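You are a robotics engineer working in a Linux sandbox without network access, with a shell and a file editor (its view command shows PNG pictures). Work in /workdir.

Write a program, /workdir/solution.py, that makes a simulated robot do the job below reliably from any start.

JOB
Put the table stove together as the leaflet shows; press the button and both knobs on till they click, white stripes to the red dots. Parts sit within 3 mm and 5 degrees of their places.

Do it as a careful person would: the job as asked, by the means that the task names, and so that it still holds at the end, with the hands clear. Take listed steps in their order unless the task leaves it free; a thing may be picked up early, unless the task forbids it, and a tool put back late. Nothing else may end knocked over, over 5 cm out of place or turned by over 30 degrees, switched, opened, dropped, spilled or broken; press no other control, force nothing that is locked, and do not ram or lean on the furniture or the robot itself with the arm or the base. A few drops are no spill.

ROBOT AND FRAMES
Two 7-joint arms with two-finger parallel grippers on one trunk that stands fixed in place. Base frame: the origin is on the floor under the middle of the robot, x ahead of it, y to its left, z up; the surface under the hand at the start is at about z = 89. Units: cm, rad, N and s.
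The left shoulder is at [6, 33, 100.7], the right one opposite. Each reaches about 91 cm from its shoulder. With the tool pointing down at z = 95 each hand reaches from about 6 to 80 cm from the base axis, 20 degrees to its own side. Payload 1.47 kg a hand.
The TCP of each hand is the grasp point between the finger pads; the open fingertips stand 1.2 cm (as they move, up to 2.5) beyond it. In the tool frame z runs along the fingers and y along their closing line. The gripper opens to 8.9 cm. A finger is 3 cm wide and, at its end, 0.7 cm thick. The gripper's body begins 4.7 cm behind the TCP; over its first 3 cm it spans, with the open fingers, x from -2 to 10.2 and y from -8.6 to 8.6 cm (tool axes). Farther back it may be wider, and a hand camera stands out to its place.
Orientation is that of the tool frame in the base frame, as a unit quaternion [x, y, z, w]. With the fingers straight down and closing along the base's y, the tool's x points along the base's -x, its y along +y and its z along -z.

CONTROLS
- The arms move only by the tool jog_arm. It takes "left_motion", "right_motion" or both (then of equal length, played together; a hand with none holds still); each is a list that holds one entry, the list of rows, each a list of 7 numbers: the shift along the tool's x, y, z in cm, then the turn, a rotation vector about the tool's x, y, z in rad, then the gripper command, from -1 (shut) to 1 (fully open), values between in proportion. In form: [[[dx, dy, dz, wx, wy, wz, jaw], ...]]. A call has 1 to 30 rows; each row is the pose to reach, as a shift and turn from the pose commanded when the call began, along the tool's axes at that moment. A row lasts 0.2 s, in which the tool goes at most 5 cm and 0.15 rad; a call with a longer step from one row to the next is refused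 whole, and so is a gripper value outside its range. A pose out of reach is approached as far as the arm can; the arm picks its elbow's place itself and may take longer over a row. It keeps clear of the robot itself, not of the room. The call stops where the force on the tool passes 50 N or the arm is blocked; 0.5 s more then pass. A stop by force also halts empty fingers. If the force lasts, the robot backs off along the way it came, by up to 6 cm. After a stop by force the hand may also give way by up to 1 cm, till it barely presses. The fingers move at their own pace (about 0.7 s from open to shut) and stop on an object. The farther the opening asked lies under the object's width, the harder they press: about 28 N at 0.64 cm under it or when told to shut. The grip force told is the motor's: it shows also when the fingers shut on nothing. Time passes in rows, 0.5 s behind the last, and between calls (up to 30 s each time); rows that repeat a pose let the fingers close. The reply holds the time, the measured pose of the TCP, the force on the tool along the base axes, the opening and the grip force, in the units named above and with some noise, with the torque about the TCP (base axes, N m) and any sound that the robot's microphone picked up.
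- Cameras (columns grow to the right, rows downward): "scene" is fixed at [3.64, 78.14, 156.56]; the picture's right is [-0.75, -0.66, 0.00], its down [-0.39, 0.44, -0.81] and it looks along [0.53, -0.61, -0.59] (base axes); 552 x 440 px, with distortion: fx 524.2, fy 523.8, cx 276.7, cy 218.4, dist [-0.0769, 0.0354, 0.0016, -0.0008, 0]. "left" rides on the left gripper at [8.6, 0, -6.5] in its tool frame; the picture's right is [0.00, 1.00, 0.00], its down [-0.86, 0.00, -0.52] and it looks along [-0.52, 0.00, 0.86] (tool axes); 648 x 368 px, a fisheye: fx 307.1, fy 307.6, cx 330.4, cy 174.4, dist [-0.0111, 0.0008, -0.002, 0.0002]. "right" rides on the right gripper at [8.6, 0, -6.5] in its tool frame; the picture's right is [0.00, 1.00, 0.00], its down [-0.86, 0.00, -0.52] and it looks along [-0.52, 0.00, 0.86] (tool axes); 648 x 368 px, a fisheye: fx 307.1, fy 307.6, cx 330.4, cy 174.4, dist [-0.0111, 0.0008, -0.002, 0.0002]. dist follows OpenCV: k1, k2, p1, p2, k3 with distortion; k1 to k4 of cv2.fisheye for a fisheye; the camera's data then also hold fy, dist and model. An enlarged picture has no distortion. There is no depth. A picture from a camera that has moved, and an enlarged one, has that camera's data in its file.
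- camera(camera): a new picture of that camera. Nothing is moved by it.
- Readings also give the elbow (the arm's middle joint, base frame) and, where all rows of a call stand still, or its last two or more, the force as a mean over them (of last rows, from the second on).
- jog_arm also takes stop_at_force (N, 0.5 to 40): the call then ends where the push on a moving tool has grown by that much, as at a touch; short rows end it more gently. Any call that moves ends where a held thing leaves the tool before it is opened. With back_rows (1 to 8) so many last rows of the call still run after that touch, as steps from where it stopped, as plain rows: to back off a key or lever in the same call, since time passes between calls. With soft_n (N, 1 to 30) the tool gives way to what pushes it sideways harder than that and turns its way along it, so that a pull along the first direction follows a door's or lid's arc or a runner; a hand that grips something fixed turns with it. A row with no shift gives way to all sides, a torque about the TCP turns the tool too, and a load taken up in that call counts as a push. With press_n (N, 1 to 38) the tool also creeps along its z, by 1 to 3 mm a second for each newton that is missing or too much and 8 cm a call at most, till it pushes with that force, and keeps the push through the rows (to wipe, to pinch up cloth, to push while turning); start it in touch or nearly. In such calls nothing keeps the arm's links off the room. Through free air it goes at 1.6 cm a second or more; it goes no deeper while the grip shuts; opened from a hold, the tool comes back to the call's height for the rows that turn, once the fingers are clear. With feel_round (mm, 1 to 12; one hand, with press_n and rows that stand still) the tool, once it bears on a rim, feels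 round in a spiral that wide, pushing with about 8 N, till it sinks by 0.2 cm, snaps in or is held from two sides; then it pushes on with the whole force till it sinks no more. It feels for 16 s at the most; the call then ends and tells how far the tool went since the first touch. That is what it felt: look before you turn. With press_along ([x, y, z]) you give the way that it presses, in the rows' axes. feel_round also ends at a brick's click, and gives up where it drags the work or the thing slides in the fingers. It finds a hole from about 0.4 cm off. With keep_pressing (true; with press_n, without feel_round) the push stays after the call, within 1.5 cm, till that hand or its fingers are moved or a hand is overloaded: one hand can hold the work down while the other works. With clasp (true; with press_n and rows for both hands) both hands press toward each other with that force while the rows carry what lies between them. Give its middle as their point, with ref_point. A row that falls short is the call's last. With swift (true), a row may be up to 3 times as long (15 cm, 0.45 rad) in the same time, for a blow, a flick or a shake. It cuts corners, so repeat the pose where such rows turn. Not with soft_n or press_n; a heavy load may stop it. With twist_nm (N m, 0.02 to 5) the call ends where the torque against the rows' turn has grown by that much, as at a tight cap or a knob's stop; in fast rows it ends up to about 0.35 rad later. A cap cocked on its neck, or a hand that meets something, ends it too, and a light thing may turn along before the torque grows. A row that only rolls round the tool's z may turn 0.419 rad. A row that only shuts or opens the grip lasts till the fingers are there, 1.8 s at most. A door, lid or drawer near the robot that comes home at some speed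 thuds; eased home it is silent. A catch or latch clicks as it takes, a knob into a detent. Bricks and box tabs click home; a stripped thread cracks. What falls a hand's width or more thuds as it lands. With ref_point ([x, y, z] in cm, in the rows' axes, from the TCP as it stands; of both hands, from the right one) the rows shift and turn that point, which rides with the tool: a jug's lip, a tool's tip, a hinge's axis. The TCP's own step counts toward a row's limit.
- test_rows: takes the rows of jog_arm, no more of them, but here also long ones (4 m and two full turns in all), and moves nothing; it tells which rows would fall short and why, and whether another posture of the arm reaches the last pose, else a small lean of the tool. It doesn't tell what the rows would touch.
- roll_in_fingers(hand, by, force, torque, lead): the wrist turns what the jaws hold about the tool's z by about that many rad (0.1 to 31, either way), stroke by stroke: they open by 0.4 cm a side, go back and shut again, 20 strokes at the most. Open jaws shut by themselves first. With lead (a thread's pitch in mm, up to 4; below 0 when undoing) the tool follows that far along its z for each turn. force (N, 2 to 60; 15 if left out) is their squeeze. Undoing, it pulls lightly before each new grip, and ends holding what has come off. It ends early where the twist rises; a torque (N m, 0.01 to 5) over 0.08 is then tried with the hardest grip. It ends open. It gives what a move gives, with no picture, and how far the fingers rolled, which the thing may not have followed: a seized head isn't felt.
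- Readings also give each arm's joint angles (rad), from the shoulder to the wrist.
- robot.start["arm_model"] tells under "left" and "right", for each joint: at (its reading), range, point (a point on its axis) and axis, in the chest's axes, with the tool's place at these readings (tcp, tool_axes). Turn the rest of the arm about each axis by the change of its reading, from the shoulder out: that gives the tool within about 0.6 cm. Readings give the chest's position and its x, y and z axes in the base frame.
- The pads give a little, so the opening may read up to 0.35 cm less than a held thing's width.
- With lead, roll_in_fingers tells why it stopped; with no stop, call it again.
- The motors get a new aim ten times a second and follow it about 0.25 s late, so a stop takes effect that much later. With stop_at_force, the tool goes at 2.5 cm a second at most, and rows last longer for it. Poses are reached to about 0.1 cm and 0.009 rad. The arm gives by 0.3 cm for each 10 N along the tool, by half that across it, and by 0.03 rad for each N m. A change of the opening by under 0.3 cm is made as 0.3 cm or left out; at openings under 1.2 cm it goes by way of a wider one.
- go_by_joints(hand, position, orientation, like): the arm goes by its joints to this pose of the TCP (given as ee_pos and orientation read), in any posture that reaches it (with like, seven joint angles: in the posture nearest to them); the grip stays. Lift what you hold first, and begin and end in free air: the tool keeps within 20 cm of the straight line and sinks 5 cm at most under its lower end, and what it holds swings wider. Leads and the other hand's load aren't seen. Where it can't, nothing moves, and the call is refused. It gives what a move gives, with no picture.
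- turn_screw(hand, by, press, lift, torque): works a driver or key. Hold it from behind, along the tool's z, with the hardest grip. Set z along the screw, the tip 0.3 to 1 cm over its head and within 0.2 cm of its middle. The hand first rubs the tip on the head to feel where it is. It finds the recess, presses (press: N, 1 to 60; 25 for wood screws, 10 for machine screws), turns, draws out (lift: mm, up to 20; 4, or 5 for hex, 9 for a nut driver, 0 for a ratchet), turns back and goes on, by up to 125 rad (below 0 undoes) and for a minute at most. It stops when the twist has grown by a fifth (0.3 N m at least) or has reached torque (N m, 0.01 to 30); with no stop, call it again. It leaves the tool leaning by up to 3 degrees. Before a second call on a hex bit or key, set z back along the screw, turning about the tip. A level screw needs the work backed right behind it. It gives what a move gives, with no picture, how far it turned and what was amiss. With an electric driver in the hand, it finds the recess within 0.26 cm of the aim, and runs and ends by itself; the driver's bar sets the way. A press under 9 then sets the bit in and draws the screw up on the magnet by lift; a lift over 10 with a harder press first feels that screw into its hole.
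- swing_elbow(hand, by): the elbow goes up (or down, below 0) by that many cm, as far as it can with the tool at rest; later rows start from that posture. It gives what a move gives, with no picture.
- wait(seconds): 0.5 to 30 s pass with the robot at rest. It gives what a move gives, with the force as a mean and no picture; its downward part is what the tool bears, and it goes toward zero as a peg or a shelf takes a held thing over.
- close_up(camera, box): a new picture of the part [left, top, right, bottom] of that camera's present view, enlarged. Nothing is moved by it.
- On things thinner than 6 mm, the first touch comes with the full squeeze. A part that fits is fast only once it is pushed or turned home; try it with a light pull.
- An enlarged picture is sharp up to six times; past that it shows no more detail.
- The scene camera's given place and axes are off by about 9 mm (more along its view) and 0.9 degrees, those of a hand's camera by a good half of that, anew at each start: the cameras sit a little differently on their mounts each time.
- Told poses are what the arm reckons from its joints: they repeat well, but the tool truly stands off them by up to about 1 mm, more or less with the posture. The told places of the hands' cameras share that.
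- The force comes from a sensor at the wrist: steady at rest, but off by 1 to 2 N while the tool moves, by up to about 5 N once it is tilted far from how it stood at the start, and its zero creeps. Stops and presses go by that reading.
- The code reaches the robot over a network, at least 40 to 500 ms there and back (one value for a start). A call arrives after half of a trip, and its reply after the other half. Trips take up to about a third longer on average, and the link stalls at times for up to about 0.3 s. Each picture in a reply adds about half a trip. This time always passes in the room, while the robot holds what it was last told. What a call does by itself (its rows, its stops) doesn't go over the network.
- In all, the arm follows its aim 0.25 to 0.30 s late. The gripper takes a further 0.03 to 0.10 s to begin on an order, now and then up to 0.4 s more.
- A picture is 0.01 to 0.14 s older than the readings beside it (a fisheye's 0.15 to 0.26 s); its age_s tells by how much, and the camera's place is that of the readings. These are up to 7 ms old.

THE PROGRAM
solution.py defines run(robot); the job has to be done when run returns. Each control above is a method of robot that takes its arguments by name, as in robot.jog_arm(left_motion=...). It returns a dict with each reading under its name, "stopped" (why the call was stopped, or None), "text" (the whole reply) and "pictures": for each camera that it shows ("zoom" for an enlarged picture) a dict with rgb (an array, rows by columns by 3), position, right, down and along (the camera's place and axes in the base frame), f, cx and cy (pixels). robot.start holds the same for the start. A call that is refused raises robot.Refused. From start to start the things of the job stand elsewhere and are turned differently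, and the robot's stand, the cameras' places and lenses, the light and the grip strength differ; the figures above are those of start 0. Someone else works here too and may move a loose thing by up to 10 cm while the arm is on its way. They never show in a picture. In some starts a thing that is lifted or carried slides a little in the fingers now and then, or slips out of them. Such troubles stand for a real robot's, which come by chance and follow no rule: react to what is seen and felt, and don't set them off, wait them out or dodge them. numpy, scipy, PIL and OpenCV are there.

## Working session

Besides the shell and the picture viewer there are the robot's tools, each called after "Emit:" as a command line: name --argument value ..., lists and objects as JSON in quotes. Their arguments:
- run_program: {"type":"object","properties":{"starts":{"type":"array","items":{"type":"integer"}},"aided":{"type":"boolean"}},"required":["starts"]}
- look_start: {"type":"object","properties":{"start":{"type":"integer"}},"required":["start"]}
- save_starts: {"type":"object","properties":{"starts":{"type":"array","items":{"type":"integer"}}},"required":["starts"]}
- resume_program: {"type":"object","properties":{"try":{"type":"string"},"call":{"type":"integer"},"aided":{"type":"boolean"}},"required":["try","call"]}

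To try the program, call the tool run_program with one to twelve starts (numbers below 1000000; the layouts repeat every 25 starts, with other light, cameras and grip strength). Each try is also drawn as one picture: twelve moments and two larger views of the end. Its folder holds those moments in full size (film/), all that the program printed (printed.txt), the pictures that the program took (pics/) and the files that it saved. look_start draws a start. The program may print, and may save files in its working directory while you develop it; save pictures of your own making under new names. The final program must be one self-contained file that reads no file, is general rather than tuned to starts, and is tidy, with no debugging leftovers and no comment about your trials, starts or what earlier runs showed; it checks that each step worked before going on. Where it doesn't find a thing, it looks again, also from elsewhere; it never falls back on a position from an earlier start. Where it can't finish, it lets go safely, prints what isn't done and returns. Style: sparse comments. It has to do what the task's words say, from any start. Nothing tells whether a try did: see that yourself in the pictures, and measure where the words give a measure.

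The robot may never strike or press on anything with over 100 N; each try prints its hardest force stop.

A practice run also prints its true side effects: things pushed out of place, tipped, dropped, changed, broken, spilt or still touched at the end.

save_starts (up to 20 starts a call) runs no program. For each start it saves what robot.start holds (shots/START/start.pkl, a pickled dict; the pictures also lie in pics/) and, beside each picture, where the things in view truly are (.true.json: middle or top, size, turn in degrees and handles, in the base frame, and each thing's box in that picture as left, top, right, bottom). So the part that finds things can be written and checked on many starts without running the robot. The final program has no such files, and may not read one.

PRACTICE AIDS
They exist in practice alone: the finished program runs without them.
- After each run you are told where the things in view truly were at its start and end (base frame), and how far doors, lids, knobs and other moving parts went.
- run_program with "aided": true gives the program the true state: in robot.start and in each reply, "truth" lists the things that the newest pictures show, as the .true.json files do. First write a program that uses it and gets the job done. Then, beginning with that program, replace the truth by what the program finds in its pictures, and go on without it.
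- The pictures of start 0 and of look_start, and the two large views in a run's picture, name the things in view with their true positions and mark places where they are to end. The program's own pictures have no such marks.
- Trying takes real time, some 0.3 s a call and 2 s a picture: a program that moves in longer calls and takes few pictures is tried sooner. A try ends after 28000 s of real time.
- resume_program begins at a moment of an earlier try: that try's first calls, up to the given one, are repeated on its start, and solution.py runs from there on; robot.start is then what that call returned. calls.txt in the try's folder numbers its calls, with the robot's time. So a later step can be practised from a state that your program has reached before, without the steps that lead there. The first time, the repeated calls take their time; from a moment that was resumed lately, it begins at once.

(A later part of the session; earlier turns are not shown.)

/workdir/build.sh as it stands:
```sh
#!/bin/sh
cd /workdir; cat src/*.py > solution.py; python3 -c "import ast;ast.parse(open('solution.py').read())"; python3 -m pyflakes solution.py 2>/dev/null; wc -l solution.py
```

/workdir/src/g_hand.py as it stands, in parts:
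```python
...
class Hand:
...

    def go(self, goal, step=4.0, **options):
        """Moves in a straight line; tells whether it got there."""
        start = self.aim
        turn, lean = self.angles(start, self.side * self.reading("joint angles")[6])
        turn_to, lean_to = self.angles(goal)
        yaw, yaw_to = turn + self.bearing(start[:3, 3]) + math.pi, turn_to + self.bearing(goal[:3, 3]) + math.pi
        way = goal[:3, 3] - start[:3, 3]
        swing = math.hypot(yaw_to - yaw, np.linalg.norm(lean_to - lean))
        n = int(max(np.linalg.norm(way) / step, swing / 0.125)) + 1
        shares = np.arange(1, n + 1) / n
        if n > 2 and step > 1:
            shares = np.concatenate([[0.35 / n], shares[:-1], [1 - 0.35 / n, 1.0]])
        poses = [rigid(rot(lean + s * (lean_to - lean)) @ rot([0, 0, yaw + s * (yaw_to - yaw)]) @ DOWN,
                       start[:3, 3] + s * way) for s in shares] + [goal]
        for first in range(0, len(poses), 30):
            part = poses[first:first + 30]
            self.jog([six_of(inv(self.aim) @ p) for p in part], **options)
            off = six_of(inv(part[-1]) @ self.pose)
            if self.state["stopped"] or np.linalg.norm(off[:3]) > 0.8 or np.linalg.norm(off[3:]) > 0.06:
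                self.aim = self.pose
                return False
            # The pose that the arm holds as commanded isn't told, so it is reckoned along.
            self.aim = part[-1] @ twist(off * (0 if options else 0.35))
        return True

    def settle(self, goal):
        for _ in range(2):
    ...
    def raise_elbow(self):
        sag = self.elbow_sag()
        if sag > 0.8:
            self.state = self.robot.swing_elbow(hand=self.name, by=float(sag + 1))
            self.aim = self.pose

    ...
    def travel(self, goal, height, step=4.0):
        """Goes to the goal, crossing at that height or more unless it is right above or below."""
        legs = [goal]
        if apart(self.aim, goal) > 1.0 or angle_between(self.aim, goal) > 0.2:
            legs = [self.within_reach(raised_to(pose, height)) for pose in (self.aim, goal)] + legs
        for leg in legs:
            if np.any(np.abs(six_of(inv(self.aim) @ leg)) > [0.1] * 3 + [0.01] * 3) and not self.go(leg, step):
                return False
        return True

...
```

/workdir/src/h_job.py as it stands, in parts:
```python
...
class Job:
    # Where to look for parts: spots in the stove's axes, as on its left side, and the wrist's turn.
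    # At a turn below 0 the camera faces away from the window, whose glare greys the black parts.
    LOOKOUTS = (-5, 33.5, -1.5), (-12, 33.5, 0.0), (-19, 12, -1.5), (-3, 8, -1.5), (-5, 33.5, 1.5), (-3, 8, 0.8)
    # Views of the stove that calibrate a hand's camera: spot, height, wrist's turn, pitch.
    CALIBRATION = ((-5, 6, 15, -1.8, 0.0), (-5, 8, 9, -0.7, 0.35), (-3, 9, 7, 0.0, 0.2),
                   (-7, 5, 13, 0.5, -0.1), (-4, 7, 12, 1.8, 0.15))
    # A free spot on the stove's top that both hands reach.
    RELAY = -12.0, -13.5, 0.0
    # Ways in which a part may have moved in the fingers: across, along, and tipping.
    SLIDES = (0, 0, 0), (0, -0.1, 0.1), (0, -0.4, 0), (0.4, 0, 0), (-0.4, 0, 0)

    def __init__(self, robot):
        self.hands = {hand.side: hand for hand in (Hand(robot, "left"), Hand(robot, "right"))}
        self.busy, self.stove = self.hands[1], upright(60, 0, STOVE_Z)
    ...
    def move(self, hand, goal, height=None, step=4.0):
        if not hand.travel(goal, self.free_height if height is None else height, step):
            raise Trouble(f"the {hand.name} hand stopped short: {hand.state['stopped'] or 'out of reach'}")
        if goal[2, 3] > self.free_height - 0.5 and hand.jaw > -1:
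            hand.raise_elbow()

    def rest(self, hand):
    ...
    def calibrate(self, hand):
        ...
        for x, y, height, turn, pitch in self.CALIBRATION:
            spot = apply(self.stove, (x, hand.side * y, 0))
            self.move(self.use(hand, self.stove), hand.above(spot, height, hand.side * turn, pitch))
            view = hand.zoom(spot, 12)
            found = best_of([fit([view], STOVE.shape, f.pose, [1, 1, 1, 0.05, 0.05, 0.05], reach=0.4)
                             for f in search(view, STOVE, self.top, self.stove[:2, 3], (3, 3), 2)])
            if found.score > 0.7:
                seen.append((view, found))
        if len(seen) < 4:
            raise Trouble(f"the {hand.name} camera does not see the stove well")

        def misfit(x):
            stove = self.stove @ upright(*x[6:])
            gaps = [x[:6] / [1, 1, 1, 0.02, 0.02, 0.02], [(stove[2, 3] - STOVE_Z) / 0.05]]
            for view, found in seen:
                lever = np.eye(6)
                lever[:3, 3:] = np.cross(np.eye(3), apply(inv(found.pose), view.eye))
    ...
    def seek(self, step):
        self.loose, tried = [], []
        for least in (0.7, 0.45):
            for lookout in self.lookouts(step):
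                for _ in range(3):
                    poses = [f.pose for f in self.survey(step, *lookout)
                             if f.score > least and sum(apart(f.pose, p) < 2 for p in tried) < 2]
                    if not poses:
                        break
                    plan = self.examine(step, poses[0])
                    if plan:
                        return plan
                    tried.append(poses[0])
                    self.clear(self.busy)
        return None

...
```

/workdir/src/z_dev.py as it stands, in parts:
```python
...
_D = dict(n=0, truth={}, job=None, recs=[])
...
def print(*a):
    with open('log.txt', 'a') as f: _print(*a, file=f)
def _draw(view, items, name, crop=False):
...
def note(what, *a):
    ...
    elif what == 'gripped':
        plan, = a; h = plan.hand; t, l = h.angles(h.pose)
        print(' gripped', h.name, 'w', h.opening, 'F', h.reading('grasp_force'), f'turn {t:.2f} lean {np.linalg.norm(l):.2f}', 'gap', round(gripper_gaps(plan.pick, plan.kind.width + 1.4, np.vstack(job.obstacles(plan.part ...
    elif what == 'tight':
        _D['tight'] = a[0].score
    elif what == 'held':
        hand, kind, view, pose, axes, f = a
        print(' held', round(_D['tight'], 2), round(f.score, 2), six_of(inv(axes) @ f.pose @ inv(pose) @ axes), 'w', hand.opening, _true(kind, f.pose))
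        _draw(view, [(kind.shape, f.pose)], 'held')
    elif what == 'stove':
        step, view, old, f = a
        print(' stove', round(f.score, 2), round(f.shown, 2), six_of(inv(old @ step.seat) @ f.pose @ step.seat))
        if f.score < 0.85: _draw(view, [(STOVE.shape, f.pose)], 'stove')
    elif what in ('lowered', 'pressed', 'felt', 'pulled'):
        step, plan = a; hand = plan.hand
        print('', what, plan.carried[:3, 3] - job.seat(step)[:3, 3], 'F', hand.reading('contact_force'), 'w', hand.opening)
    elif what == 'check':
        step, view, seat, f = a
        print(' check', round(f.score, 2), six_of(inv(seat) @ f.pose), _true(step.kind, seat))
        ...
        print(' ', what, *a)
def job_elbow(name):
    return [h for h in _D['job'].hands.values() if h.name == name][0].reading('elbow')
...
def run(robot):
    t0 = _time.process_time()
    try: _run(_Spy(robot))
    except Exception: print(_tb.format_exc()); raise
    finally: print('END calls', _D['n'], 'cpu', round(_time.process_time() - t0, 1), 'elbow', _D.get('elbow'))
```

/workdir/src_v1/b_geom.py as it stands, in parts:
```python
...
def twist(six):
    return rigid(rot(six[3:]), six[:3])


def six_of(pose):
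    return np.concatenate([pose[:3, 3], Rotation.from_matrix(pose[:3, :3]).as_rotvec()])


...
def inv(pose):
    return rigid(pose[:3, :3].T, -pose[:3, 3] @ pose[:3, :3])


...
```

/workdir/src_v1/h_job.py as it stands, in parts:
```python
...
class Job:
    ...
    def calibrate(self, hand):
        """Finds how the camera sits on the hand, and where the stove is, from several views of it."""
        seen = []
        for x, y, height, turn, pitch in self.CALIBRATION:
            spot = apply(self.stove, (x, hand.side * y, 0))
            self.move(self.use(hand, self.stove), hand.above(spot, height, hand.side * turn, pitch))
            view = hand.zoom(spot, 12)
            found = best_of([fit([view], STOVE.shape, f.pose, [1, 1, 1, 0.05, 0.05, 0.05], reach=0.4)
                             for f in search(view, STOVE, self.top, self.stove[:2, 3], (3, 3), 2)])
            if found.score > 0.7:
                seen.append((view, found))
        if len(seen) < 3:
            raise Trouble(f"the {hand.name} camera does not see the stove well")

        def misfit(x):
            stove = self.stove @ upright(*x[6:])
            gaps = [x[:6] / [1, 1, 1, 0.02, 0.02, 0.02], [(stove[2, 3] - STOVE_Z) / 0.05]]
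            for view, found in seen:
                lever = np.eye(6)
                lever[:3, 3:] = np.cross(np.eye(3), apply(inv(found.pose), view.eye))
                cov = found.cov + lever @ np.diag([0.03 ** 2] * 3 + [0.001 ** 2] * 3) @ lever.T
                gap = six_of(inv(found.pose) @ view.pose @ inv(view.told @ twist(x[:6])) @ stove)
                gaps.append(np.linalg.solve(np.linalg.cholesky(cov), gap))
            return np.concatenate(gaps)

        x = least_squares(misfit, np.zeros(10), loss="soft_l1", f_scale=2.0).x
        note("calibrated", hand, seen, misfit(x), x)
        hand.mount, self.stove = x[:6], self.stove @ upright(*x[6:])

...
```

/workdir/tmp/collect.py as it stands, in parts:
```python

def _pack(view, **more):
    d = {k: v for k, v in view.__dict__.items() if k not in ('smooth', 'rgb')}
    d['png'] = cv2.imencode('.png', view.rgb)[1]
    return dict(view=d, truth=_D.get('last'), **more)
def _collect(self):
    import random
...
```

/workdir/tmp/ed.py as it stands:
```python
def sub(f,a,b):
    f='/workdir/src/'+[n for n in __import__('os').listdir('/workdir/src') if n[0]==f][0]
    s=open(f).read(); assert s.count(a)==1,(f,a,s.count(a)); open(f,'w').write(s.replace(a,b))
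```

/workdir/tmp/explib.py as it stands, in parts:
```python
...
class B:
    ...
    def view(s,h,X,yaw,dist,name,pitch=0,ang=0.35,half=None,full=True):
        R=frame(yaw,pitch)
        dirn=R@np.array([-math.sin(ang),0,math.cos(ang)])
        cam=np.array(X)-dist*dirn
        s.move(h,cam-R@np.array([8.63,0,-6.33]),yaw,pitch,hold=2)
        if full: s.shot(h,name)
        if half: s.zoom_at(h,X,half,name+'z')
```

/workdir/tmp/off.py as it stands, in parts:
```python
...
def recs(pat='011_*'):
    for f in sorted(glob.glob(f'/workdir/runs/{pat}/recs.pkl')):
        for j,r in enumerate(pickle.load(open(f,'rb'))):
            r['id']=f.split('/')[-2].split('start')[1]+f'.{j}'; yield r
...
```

View /workdir/tmp/m.png

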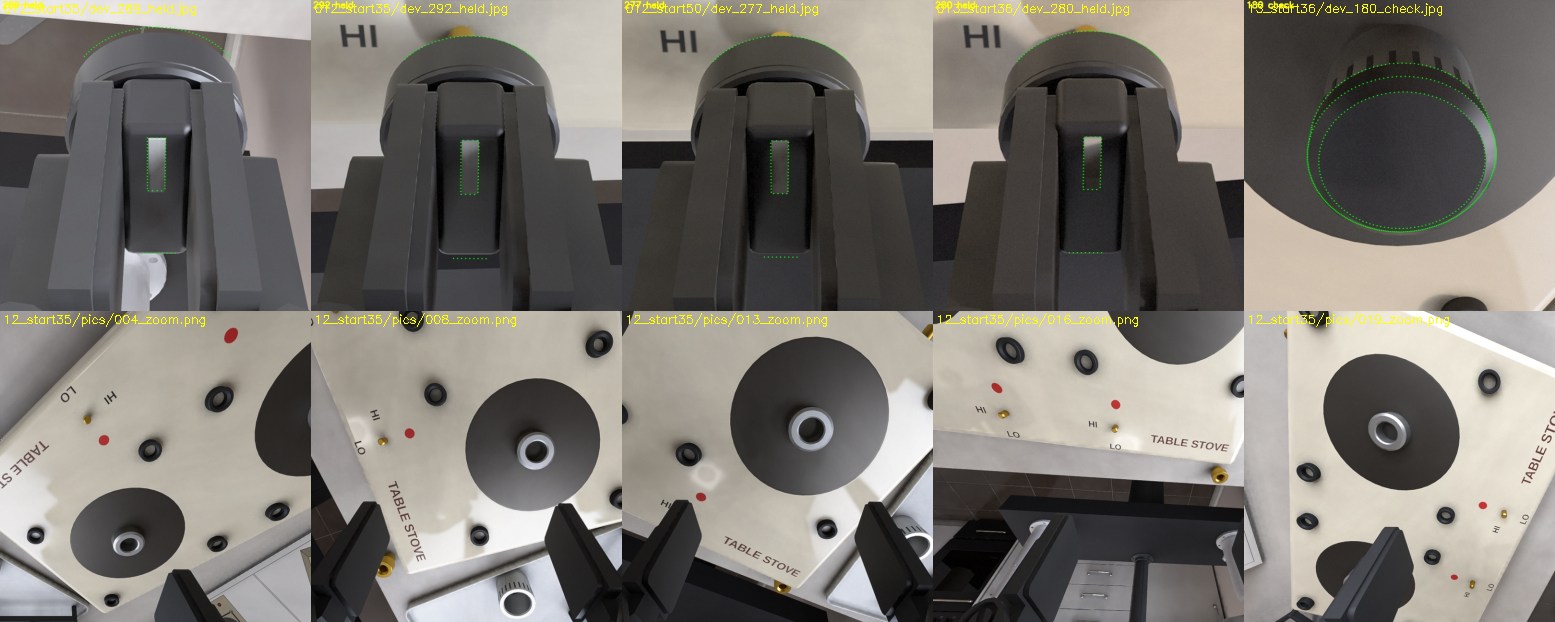

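```bash
cd /workdir/tmp && python3 - <<'E'
from ed import sub
# elbow
sub('g','''    def go(self, goal, step=4.0, **options):
        """Moves in a straight line; tells whether it got there."""''','''    def go(self, goal, step=4.0, elbow_up=False, **options):
        """Moves in a straight line; tells whether it got there."""''')
sub('g','''        for first in range(0, len(poses), 30):
            part = poses[first:first + 30]
''','''        rows = 9 if elbow_up and swing > 1.2 else 30
        for first in range(0, len(poses), rows):
            part = poses[first:first + rows]
''')
sub('g','''            self.aim = part[-1] @ twist(off * (0 if options else 0.35))
''','''            self.aim = part[-1] @ twist(off * (0 if options else 0.35))
            if elbow_up:
                self.raise_elbow()
''')
sub('g','if sag > 0.8:','if sag > 0.5:')
sub('g','''            if np.any(np.abs(six_of(inv(self.aim) @ leg)) > [0.1] * 3 + [0.01] * 3) and not self.go(leg, step):
                return False
''','''            if np.any(np.abs(six_of(inv(self.aim) @ leg)) > [0.1] * 3 + [0.01] * 3):
                if not self.go(leg, step, elbow_up=self.jaw > -1 and leg[2, 3] > height - 0.5):
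                    return False
''')
sub('h','''        if goal[2, 3] > self.free_height - 0.5 and hand.jaw > -1:
            hand.raise_elbow()
''','')
# calibration, survey threshold
sub('h','(-7, 5, 13, 0.5, -0.1)','(-7, 5, 12, 0.6, 0.1)')
sub('h','if len(seen) < 4:','if len(seen) < 3:')
sub('h','for least in (0.7, 0.45):','for least in (0.6, 0.45):')
# dump held views
sub('z','''        _draw(view, [(kind.shape, f.pose)], 'held')
''','''        _draw(view, [(kind.shape, f.pose)], 'held')
        _D['recs'].append(_pack(view, what='held', kind=kind.name, pose=pose, axes=axes, found=f.pose, n=_D['n']))
''')
sub('z','''def job_elbow''','''def _pack(view, **more):
    d = {k: v for k, v in view.__dict__.items() if k not in ('smooth', 'rgb')}
    d['png'] = cv2.imencode('.png', view.rgb)[1]
    return dict(view=d, truth=_D.get('last'), **more)
def job_elbow''')
sub('z',"    finally: print('END","    finally: _pickle.dump(_D['recs'], open('recs.pkl', 'wb')); print('END")
E
cd ..; ./build.sh
```

```text
1291 solution.py
```

Emit:
run_program --starts '[55,56,57,59,60,75,76,77]' --aided true

```text
start 55: the program ran to its end; ended at 509 s after 345 calls; force stops 0; side effects: none; picture: runs/014_start55/film.png
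truly, at the start (base frame, cm): table stove middle [59.6, 4.3, 92.6], turned -86.0 degrees; brass mixing tube middle [46.6, 41.7, 90.5], turned -90.0 degrees; large burner crown middle [54.1, 41.1, 90.9], turned -90.0 degrees; large burner lid middle [55.3, 32.7, 90.1], turned -178.0 degrees; stove grate middle [76.3, 36.1, 91.8], turned -106.0 degrees; brass mixing tube middle [47.1, -22.5, 90.5], turned -161.0 degrees; small burner crown middle [55.1, -25.8, 90.9], turned -85.0 degrees; small burner lid middle [56.0, -35.3, 90.1], turned -85.0 degrees; stove grate middle [70.4, -30.9, 91.8], turned 30.0 degrees; stove knob middle [46.7, 30.7, 90.6], turned -90.0 degrees; stove knob middle [48.6, -36.7, 90.6], turned -85.0 degrees; igniter button middle [48.1, -31.0, 90.1], turned -85.0 degrees; grey stove parts tray middle [60.1, 36.3, 89.5], turned -90.0 degrees
truly, at the end (base frame, cm): table stove middle [59.6, 4.3, 92.6], turned -86.0 degrees; large burner crown middle [61.3, 14.3, 96.5], turned -146.0 degrees; large burner lid middle [61.3, 14.3, 98.1], turned -114.0 degrees; stove grate middle [61.3, 14.3, 97.6], turned -86.0 degrees; small burner lid middle [62.6, -5.3, 98.1], turned -21.0 degrees; stove grate middle [62.5, -5.3, 97.6], turned 4.0 degrees; stove knob middle [49.2, 9.1, 96.2], turned -86.0 degrees; stove knob middle [49.9, -1.7, 96.2], turned -87.0 degrees; igniter button middle [48.6, 17.7, 95.8], turned -66.0 degrees; white stove parts tray middle [61.5, -30.0, 89.5], turned -85.0 degrees; grey stove parts tray middle [60.1, 36.3, 89.5], turned -90.0 degrees

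start 56: the program ran to its end; ended at 534 s after 355 calls; force stops 0; side effects: none; picture: runs/014_start56/film.png
truly, at the start (base frame, cm): table stove middle [57.2, 3.4, 92.6], turned -94.0 degrees; brass mixing tube middle [47.5, 43.4, 90.5], turned -87.0 degrees; large burner crown middle [55.0, 43.1, 90.9], turned -87.0 degrees; large burner lid middle [54.6, 36.0, 90.1], turned -2.0 degrees; stove grate middle [77.5, 38.8, 91.8], turned 55.0 degrees; brass mixing tube middle [47.5, -22.3, 90.5], turned 164.0 degrees; small burner crown middle [55.2, -25.1, 90.9], turned -177.0 degrees; small burner lid middle [57.9, -35.0, 90.1], turned -87.0 degrees; stove grate middle [71.6, -32.0, 91.8], turned -136.0 degrees; stove knob middle [48.0, 32.4, 90.6], turned -87.0 degrees; stove knob middle [50.4, -36.1, 90.6], turned -87.0 degrees; igniter button middle [50.1, -30.3, 90.1], turned -87.0 degrees; white stove parts tray middle [63.6, -29.8, 89.5], turned -87.0 degrees
truly, at the end (base frame, cm): table stove middle [57.2, 3.4, 92.6], turned -94.0 degrees; large burner crown middle [60.3, 13.0, 96.5], turned -167.0 degrees; large burner lid middle [60.2, 13.0, 98.1], turned -22.0 degrees; stove grate middle [60.3, 13.0, 97.6], turned 86.0 degrees; small burner crown middle [58.8, -6.5, 96.5], turned -165.0 degrees; small burner lid middle [58.7, -6.5, 98.1], turned -46.0 degrees; stove grate middle [58.7, -6.5, 97.6], turned 176.0 degrees; stove knob middle [47.6, 9.6, 96.2], turned -95.0 degrees; stove knob middle [46.8, -1.2, 96.2], turned -95.0 degrees; igniter button middle [48.2, 18.1, 95.8], turned -76.0 degrees; grey stove parts tray middle [61.1, 38.7, 89.5], turned -87.0 degrees; white stove parts tray middle [63.5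, -29.8, 89.5], turned -87.0 degrees

start 57: the program ran to its end; ended at 524 s after 366 calls; force stops 0; side effects: none; picture: runs/014_start57/film.png
truly, at the start (base frame, cm): table stove middle [65.6, -1.7, 92.6], turned -94.0 degrees; brass mixing tube middle [52.6, 39.0, 90.5], turned -94.0 degrees; large burner crown middle [60.1, 37.8, 90.9], turned -94.0 degrees; large burner lid middle [59.5, 28.2, 90.1], turned -94.0 degrees; stove grate middle [76.9, 35.7, 91.8], turned -26.0 degrees; brass mixing tube middle [51.2, -29.3, 90.5], turned 90.0 degrees; small burner crown middle [60.0, -30.7, 90.9], turned -87.0 degrees; small burner lid middle [60.5, -40.3, 90.1], turned -87.0 degrees; stove grate middle [77.6, -37.8, 91.8], turned -160.0 degrees; stove knob middle [51.9, 28.0, 90.6], turned -94.0 degrees; stove knob middle [53.0, -41.4, 90.6], turned -87.0 degrees; igniter button middle [52.7, -35.6, 90.1], turned -87.0 degrees; grey stove parts tray middle [65.8, 32.6, 89.5], turned -94.0 degrees
truly, at the end (base frame, cm): table stove middle [65.6, -1.7, 92.6], turned -94.0 degrees; large burner crown middle [68.6, 7.9, 96.5], turned -113.0 degrees; large burner lid middle [68.6, 7.9, 98.1], turned -69.0 degrees; stove grate middle [68.5, 7.9, 97.6], turned -4.0 degrees; small burner crown middle [67.1, -11.7, 96.5], turned -62.0 degrees; small burner lid middle [67.2, -11.7, 98.1], turned -58.0 degrees; stove grate middle [67.1, -11.7, 97.6], turned 176.0 degrees; stove knob middle [55.9, 4.4, 96.2], turned -95.0 degrees; stove knob middle [55.1, -6.3, 96.2], turned -94.0 degrees; igniter button middle [56.6, 13.0, 95.8], turned -61.0 degrees; grey stove parts tray middle [65.8, 32.6, 89.5], turned -94.0 degrees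; white stove parts tray middle [66.2, -35.2, 89.5], turned -87.0 degrees

start 59: the program ran to its end; ended at 530 s after 351 calls; force stops 0; side effects: none; picture: runs/014_start59/film.png
truly, at the start (base frame, cm): table stove middle [62.4, 14.9, 92.6], turned -91.0 degrees; brass mixing tube middle [46.9, 54.3, 90.5], turned -94.0 degrees; large burner crown middle [54.4, 53.2, 90.9], turned -94.0 degrees; large burner lid middle [55.1, 44.1, 90.1], turned -66.0 degrees; stove grate middle [70.7, 45.1, 91.8], turned -17.0 degrees; brass mixing tube middle [43.0, -8.0, 90.1], turned -73.0 degrees; small burner crown middle [56.5, -15.2, 90.9], turned -49.0 degrees; small burner lid middle [54.5, -23.8, 90.1], turned -90.0 degrees; stove grate middle [68.5, -19.0, 92.0], turned -90.0 degrees; stove knob middle [46.2, 43.4, 90.6], turned -94.0 degrees; stove knob middle [47.0, -24.5, 90.6], turned -90.0 degrees; igniter button middle [47.0, -18.7, 90.1], turned -90.0 degrees; grey stove parts tray middle [60.0, 48.0, 89.5], turned -94.0 degrees; white stove parts tray middle [60.5, -19.0, 89.5], turned -90.0 degrees
truly, at the end (base frame, cm): table stove middle [62.4, 14.9, 92.6], turned -91.0 degrees; large burner crown middle [64.8, 24.7, 96.5], turned 160.0 degrees; large burner lid middle [64.8, 24.7, 98.1], turned -82.0 degrees; stove grate middle [64.7, 24.7, 97.6], turned -1.0 degrees; small burner crown middle [64.6, 5.1, 96.5], turned -31.0 degrees; small burner lid middle [64.6, 5.1, 98.1], turned -75.0 degrees; stove grate middle [64.6, 5.1, 97.6], turned -90.0 degrees; stove knob middle [52.4, 20.4, 96.2], turned -92.0 degrees; stove knob middle [52.2, 9.6, 96.2], turned -91.0 degrees; igniter button middle [52.5,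 29.0, 95.8], turned -47.0 degrees; grey stove parts tray middle [60.0, 48.0, 89.5], turned -94.0 degrees

start 60: the program crashed; ended at 225 s after 114 calls; force stops 0; side effects: none; picture: runs/014_start60/film.png
truly, at the start (base frame, cm): table stove middle [67.2, 8.1, 92.6], turned -93.0 degrees; brass mixing tube middle [51.0, 48.3, 90.5], turned -92.0 degrees; large burner crown middle [58.4, 47.3, 90.9], turned -92.0 degrees; large burner lid middle [64.9, 37.1, 90.1], turned 82.0 degrees; stove grate middle [81.3, 43.1, 91.8], turned 53.0 degrees; brass mixing tube middle [48.0, -11.4, 90.1], turned 60.0 degrees; small burner crown middle [62.6, -20.5, 90.9], turned -146.0 degrees; small burner lid middle [59.0, -32.8, 90.1], turned -85.0 degrees; stove grate middle [78.7, -27.9, 91.8], turned -45.0 degrees; stove knob middle [50.5, 37.3, 90.6], turned -92.0 degrees; stove knob middle [51.6, -34.2, 90.6], turned -85.0 degrees; igniter button middle [51.1, -28.4, 90.1], turned -85.0 degrees
truly, at the end (base frame, cm): table stove middle [67.2, 8.1, 92.6], turned -93.0 degrees; brass mixing tube middle [70.1, 17.7, 96.1], turned -126.0 degrees; large burner crown middle [58.4, 47.3, 90.9], turned -95.0 degrees; large burner lid middle [64.9, 37.1, 90.1], turned 82.0 degrees; stove grate middle [81.3, 43.1, 91.8], turned 53.0 degrees; brass mixing tube middle [68.9, -1.9, 96.1], turned 57.0 degrees; small burner crown middle [62.6, -20.5, 90.9], turned -146.0 degrees; small burner lid middle [59.0, -32.8, 90.1], turned -85.0 degrees; stove grate middle [78.7, -27.9, 91.8], turned -45.0 degrees; stove knob middle [50.5, 37.3, 90.6], turned -92.0 degrees; stove knob middle [51.6, -34.2, 90.6], turned -85.0 degrees; igniter button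 middle [51.1, -28.4, 90.1], turned -85.0 degrees; grey stove parts tray middle [64.2, 42.2, 89.5], turned -92.0 degrees; white stove parts tray middle [64.5, -27.5, 89.5], turned -85.0 degrees
Traceback (most recent call last):
  File "solution.py", line 1140, in do
    self.carry(plan)
    ~~~~~~~~~~^^^^^^
  File "solution.py", line 1045, in carry
    self.move(hand, raised_to(hand.aim, height), step=2.5)
    ~~~~~~~~~^^^^^^^^^^^^^^^^^^^^^^^^^^^^^^^^^^^^^^^^^^^^^
  File "solution.py", line 787, in move
    raise Trouble(f"the {hand.name} hand stopped short: {hand.state['stopped'] or 'out of reach'}")
<run_path>.Trouble: the left hand stopped short: stopped in row 7 (left hand): the held thing left the tool; the commanded pose is now the measured one

During handling of the above exception, another exception occurred:

Traceback (most recent call last):
  File "solution.py", line 1289, in run
    try: _run(_Spy(robot))
         ~~~~^^^^^^^^^^^^^
  File "solution.py", line 1174, in run
    stage()
    ~~~~~^^
  File "solution.py", line 1162, in assemble
    self.do(self.todo[0])
    ~~~~~~~^^^^^^^^^^^^^^
  File "solution.py", line 1150, in do
    note("trouble", self.busy)
    ~~~~^^^^^^^^^^^^^^^^^^^^^^
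  File "solution.py", line 1250, in note
    job.robot.wait(seconds=2)
    ^^^^^^^^^
AttributeError: 'Job' object has no attribute 'robot'

start 75: the program ran to its end; ended at 566 s after 351 calls; force stops 0; side effects: none; picture: runs/014_start75/film.png
truly, at the start (base frame, cm): table stove middle [54.3, 8.6, 92.6], turned -91.0 degrees; brass mixing tube middle [44.4, 46.5, 90.5], turned -90.0 degrees; large burner crown middle [51.9, 45.7, 90.9], turned -90.0 degrees; large burner lid middle [55.1, 36.6, 90.1], turned 111.0 degrees; stove grate middle [72.0, 43.6, 91.8], turned 166.0 degrees; brass mixing tube middle [40.3, -19.3, 90.5], turned -174.0 degrees; small burner crown middle [49.5, -19.2, 90.9], turned -90.0 degrees; small burner lid middle [49.5, -28.8, 90.1], turned -90.0 degrees; stove grate middle [69.9, -26.5, 91.8], turned -159.0 degrees; stove knob middle [44.4, 35.5, 90.6], turned -90.0 degrees; stove knob middle [42.0, -29.5, 90.6], turned -90.0 degrees; igniter button middle [42.0, -23.7, 90.1], turned -90.0 degrees; white stove parts tray middle [55.5, -24.0, 89.5], turned -90.0 degrees; grey stove parts tray middle [57.9, 40.9, 89.5], turned -90.0 degrees
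truly, at the end (base frame, cm): table stove middle [54.3, 8.6, 92.6], turned -91.0 degrees; large burner crown middle [56.8, 18.4, 96.5], turned -122.0 degrees; large burner lid middle [56.8, 18.4, 98.1], turned 170.0 degrees; stove grate middle [56.8, 18.4, 97.6], turned 179.0 degrees; small burner crown middle [56.4, -1.2, 96.5], turned -91.0 degrees; small burner lid middle [56.4, -1.2, 98.1], turned -16.0 degrees; stove grate middle [56.5, -1.2, 97.6], turned 179.0 degrees; stove knob middle [44.3, 14.2, 96.2], turned -91.0 degrees; stove knob middle [44.1, 3.4, 96.2], turned -91.0 degrees; igniter button middle [44.5, 22.8, 95.8], turned -103.0 degrees; white stove parts tray middle [55.5, -24.0, 89.5], turned -90.0 degrees; grey stove parts tray middle [57.9, 40.9, 89.5], turned -90.0 degrees

start 76: the program ran to its end; ended at 564 s after 345 calls; force stops 0; side effects: none; picture: runs/014_start76/film.png
truly, at the start (base frame, cm): table stove middle [63.9, 9.0, 92.6], turned -86.0 degrees; brass mixing tube middle [52.1, 49.2, 90.5], turned -95.0 degrees; large burner crown middle [59.6, 47.9, 90.9], turned -95.0 degrees; large burner lid middle [58.8, 38.3, 90.1], turned -95.0 degrees; stove grate middle [75.8, 45.1, 91.8], turned -23.0 degrees; brass mixing tube middle [52.8, -19.2, 90.5], turned 106.0 degrees; small burner crown middle [57.9, -20.9, 90.9], turned -84.0 degrees; small burner lid middle [58.9, -30.5, 90.1], turned -84.0 degrees; stove grate middle [82.0, -26.3, 91.8], turned 74.0 degrees; stove knob middle [51.3, 38.2, 90.6], turned -95.0 degrees; stove knob middle [51.5, -31.9, 90.6], turned -84.0 degrees; igniter button middle [50.9, -26.2, 90.1], turned -84.0 degrees
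truly, at the end (base frame, cm): table stove middle [63.9, 9.0, 92.6], turned -86.0 degrees; large burner crown middle [65.5, 19.0, 96.5], turned -120.0 degrees; large burner lid middle [65.5, 18.9, 98.1], turned -60.0 degrees; stove grate middle [65.5, 19.0, 97.6], turned 4.0 degrees; small burner crown middle [67.0, -0.6, 96.5], turned -171.0 degrees; small burner lid middle [66.9, -0.6, 98.1], turned -50.0 degrees; stove grate middle [66.9, -0.6, 97.6], turned 94.0 degrees; stove knob middle [53.4, 13.7, 96.2], turned -86.0 degrees; stove knob middle [54.2, 2.9, 96.2], turned -86.0 degrees; igniter button middle [52.8, 22.3, 95.8], turned -49.0 degrees; white stove parts tray middle [64.3, -25.1, 89.5], turned -84.0 degrees; grey stove parts tray middle [65.2, 42.6, 89.5], turned -95.0 degrees

start 77: the program crashed; ended at 93 s after 52 calls; force stops 0; side effects: none; picture: runs/014_start77/film.png
truly, at the start (base frame, cm): table stove middle [58.0, 9.5, 92.6], turned -94.0 degrees; brass mixing tube middle [40.9, 49.6, 90.5], turned -92.0 degrees; large burner crown middle [48.3, 48.6, 90.9], turned -92.0 degrees; large burner lid middle [49.4, 40.3, 90.1], turned 70.0 degrees; stove grate middle [68.3, 40.1, 91.8], turned -96.0 degrees; brass mixing tube middle [43.1, -18.9, 90.5], turned -88.0 degrees; small burner crown middle [49.2, -18.7, 90.9], turned -17.0 degrees; small burner lid middle [50.9, -28.9, 90.1], turned -88.0 degrees; stove grate middle [69.5, -24.6, 91.8], turned 136.0 degrees; stove knob middle [40.4, 38.6, 90.6], turned -92.0 degrees; stove knob middle [43.4, -29.9, 90.6], turned -88.0 degrees; igniter button middle [43.3, -24.1, 90.1], turned -88.0 degrees; white stove parts tray middle [56.8, -23.9, 89.5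], turned -88.0 degrees; grey stove parts tray middle [54.1, 43.5, 89.5], turned -92.0 degrees
truly, at the end (base frame, cm): table stove middle [58.0, 9.5, 92.6], turned -94.0 degrees; brass mixing tube middle [41.7, 47.5, 90.5], turned -141.0 degrees; large burner crown middle [48.3, 48.6, 90.9], turned -92.0 degrees; large burner lid middle [49.4, 40.3, 90.1], turned 70.0 degrees; stove grate middle [68.3, 40.1, 91.8], turned -96.0 degrees; brass mixing tube middle [43.1, -18.9, 90.5], turned -88.0 degrees; small burner crown middle [49.2, -18.7, 90.9], turned -17.0 degrees; small burner lid middle [50.9, -28.9, 90.1], turned -88.0 degrees; stove grate middle [69.5, -24.6, 91.8], turned 136.0 degrees; stove knob middle [40.4, 38.6, 90.6], turned -92.0 degrees; stove knob middle [43.4, -29.9, 90.6], turned -88.0 degrees; igniter button middle [43.3, -24.1, 90.1], turned -88.0 degrees; grey stove parts tray middle [54.1, 43.5, 89.5], turned -92.0 degrees; white stove parts tray middle [56.8, -23.9, 89.5], turned -88.0 degrees
Traceback (most recent call last):
  File "solution.py", line 1140, in do
    self.carry(plan)
    ~~~~~~~~~~^^^^^^
  File "solution.py", line 1045, in carry
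    self.move(hand, raised_to(hand.aim, height), step=2.5)
    ~~~~~~~~~^^^^^^^^^^^^^^^^^^^^^^^^^^^^^^^^^^^^^^^^^^^^^
  File "solution.py", line 787, in move
    raise Trouble(f"the {hand.name} hand stopped short: {hand.state['stopped'] or 'out of reach'}")
<run_path>.Trouble: the left hand stopped short: stopped in row 7 (left hand): the held thing left the tool; the commanded pose is now the measured one

During handling of the above exception, another exception occurred:

Traceback (most recent call last):
  File "solution.py", line 1289, in run
    try: _run(_Spy(robot))
         ~~~~^^^^^^^^^^^^^
  File "solution.py", line 1174, in run
    stage()
    ~~~~~^^
  File "solution.py", line 1162, in assemble
    self.do(self.todo[0])
    ~~~~~~~^^^^^^^^^^^^^^
  File "solution.py", line 1150, in do
    note("trouble", self.busy)
    ~~~~^^^^^^^^^^^^^^^^^^^^^^
  File "solution.py", line 1250, in note
    job.robot.wait(seconds=2)
    ^^^^^^^^^
AttributeError: 'Job' object has no attribute 'robot'
```

```bash
cd /workdir; python3 tmp/rep.py runs/014_* | grep -v "| stove \|jog_arm \['the\|| felt \|| lowered" | cut -c1-170
```

```text
== runs/014_start55
   tube/left | held 1.08 1.08 [ 0.009  0.     0.007 -0.002 -0.004 -0.   ] w 2.35 TRUE d=[-0.205 -0.021 -0.023] yaw -26.0 tilt 0
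   large lid/left | examined 0.85 [55.482 32.733 89.421  0.     0.     0.   ] TRUE d=[-0.182 -0.033 -0.071] yaw -88.0 tilt 0
   grate/left | examined 0.94 [76.385 36.262 89.18   0.032  0.02   1.301] TRUE d=[-0.171 -0.129  0.021] yaw -16.0 tilt 2
   button/left | END calls 345 cpu 28.1 elbow 21.1
== runs/014_start56
   knob/right | examine 0.0 None
   knob/right | survey 1.00(57.2,-33.1,89.3)
   button/left | held 0.81 0.92 [ 0.092 -0.039  0.219 -0.008  0.004 -0.   ] w 1.76 TRUE d=[0.033 0.062 0.004] yaw 3.0 tilt 0
   button/left | END calls 355 cpu 30.9 elbow 21.6
== runs/014_start57
    | calib left [-0.163  0.016  0.941  0.003 -0.006  0.001] [67.777 -1.902 94.988  0.     0.    -0.08 ] [1.0, 0.99, 0.99, 0.99, 1.0] rms [0.5 0.9 3.7 0.9 0.5]
   small lid/right | examine 0.0 None
   small lid/right | survey 1.00(66.7,-38.9,89.3)
   grate/right | held 0.59 0.9 [-0.002  0.022  0.213 -0.001  0.002 -0.007] w 0.61 TRUE d=[-0.006 -0.008 -0.016] yaw -71.0 tilt 2
   button/left | END calls 366 cpu 29.8 elbow 24.4
== runs/014_start59
   knob/left | held 0.75 0.79 [0.159 0.042 0.129 0.001 0.023 0.   ] w 1.2 TRUE d=[-0.152  0.039 -0.185] yaw -4.0 tilt 0
   knob/right | held 0.56 0.58 [ 0.099 -0.052  0.077  0.    -0.004 -0.003] w 1.2 TRUE d=[-0.106  0.042  0.029] yaw 0.0 tilt 0
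   knob/right | held 0.6 0.85 [ 0.118 -0.016 -0.203  0.002  0.03   0.003] w 1.2 TRUE d=[-0.2    0.061 -0.252] yaw -1.0 tilt 0
   button/left | ELBOW 324 [-6.4, -44.5, 125.21] [27.0, -33.05, 122.04]
   button/left | held 0.78 0.86 [ 0.1   -0.023  0.173 -0.005 -0.001 -0.   ] w 1.76 TRUE d=[-0.134  0.077 -0.019] yaw 0.0 tilt 0
   button/left | END calls 351 cpu 30.0 elbow 7.5
== runs/014_start60
   large crown/left | 114 jog_arm ['stopped in row 7 (left hand): the held thing left the tool; the commanded pose is now the measured one']
   large crown/left | large crown on the left: the left hand stopped short: stopped in row 7 (left hand): the held thing left the tool; the commanded pose is now the meas
   large crown/left | TROUBLE at call 114 [ 58.4   47.32 101.7 ] w 0.0
   large crown/left | Traceback (most recent call last):
   large crown/left | File "solution.py", line 1140, in do
   large crown/left | self.carry(plan)
   large crown/left | ~~~~~~~~~~^^^^^^
   large crown/left | File "solution.py", line 1045, in carry
   large crown/left | self.move(hand, raised_to(hand.aim, height), step=2.5)
   large crown/left | ~~~~~~~~~^^^^^^^^^^^^^^^^^^^^^^^^^^^^^^^^^^^^^^^^^^^^^
   large crown/left | File "solution.py", line 787, in move
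   large crown/left | raise Trouble(f"the {hand.name} hand stopped short: {hand.state['stopped'] or 'out of reach'}")
   large crown/left | <run_path>.Trouble: the left hand stopped short: stopped in row 7 (left hand): the held thing left the tool; the commanded pose is now the measured 
   large crown/left | During handling of the above exception, another exception occurred:
   large crown/left | Traceback (most recent call last):
   large crown/left | File "solution.py", line 1289, in run
   large crown/left | try: _run(_Spy(robot))
   large crown/left | ~~~~^^^^^^^^^^^^^
   large crown/left | File "solution.py", line 1174, in run
   large crown/left | stage()
   large crown/left | ~~~~~^^
   large crown/left | File "solution.py", line 1162, in assemble
   large crown/left | self.do(self.todo[0])
   large crown/left | ~~~~~~~^^^^^^^^^^^^^^
   large crown/left | File "solution.py", line 1150, in do
   large crown/left | note("trouble", self.busy)
   large crown/left | ~~~~^^^^^^^^^^^^^^^^^^^^^^
   large crown/left | File "solution.py", line 1250, in note
   large crown/left | job.robot.wait(seconds=2)
   large crown/left | ^^^^^^^^^
   large crown/left | AttributeError: 'Job' object has no attribute 'robot'
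   large crown/left | END calls 114 cpu 12.3 elbow 17.9
== runs/014_start75
   button/left | examine 0.0 None
   button/left | survey 0.89(41.9,-28.7,89.3) 0.46(33.6,-28.7,89.3)
   button/left | END calls 351 cpu 30.4 elbow 13.4
== runs/014_start76
   button/left | END calls 345 cpu 28.4 elbow 17.8
== runs/014_start77
   tube/left | 52 jog_arm ['stopped in row 7 (left hand): the held thing left the tool; the commanded pose is now the measured one']
   tube/left | tube on the left: the left hand stopped short: stopped in row 7 (left hand): the held thing left the tool; the commanded pose is now the measured one
   tube/left | TROUBLE at call 52 [ 40.95  49.51 101.23] w 0.0
   tube/left | Traceback (most recent call last):
   tube/left | File "solution.py", line 1140, in do
   tube/left | self.carry(plan)
   tube/left | ~~~~~~~~~~^^^^^^
   tube/left | File "solution.py", line 1045, in carry
   tube/left | self.move(hand, raised_to(hand.aim, height), step=2.5)
   tube/left | ~~~~~~~~~^^^^^^^^^^^^^^^^^^^^^^^^^^^^^^^^^^^^^^^^^^^^^
   tube/left | File "solution.py", line 787, in move
   tube/left | raise Trouble(f"the {hand.name} hand stopped short: {hand.state['stopped'] or 'out of reach'}")
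   tube/left | <run_path>.Trouble: the left hand stopped short: stopped in row 7 (left hand): the held thing left the tool; the commanded pose is now the measured one
   tube/left | During handling of the above exception, another exception occurred:
   tube/left | Traceback (most recent call last):
   tube/left | File "solution.py", line 1289, in run
   tube/left | try: _run(_Spy(robot))
   tube/left | ~~~~^^^^^^^^^^^^^
   tube/left | File "solution.py", line 1174, in run
   tube/left | stage()
   tube/left | ~~~~~^^
   tube/left | File "solution.py", line 1162, in assemble
   tube/left | self.do(self.todo[0])
   tube/left | ~~~~~~~^^^^^^^^^^^^^^
   tube/left | File "solution.py", line 1150, in do
   tube/left | note("trouble", self.busy)
   tube/left | ~~~~^^^^^^^^^^^^^^^^^^^^^^
   tube/left | File "solution.py", line 1250, in note
   tube/left | job.robot.wait(seconds=2)
   tube/left | ^^^^^^^^^
   tube/left | AttributeError: 'Job' object has no attribute 'robot'
   tube/left | END calls 52 cpu 5.4 elbow 17.5
```

```bash
cd /workdir && ls && cat build.sh && wc -l src/*.py
```

```text
build.sh
pics
runs
shots
solution.py
src
src_v1
start0
tmp
#!/bin/sh
cd /workdir; cat src/*.py > solution.py; python3 -c "import ast;ast.parse(open('solution.py').read())"; python3 -m pyflakes solution.py 2>/dev/null; wc -l solution.py
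    9 src/a_head.py
   95 src/b_geom.py
   60 src/c_vision.py
  132 src/d_fit.py
  113 src/e_models.py
   82 src/f_search.py
  185 src/g_hand.py
  503 src/h_job.py
  112 src/z_dev.py
 1291 total
```

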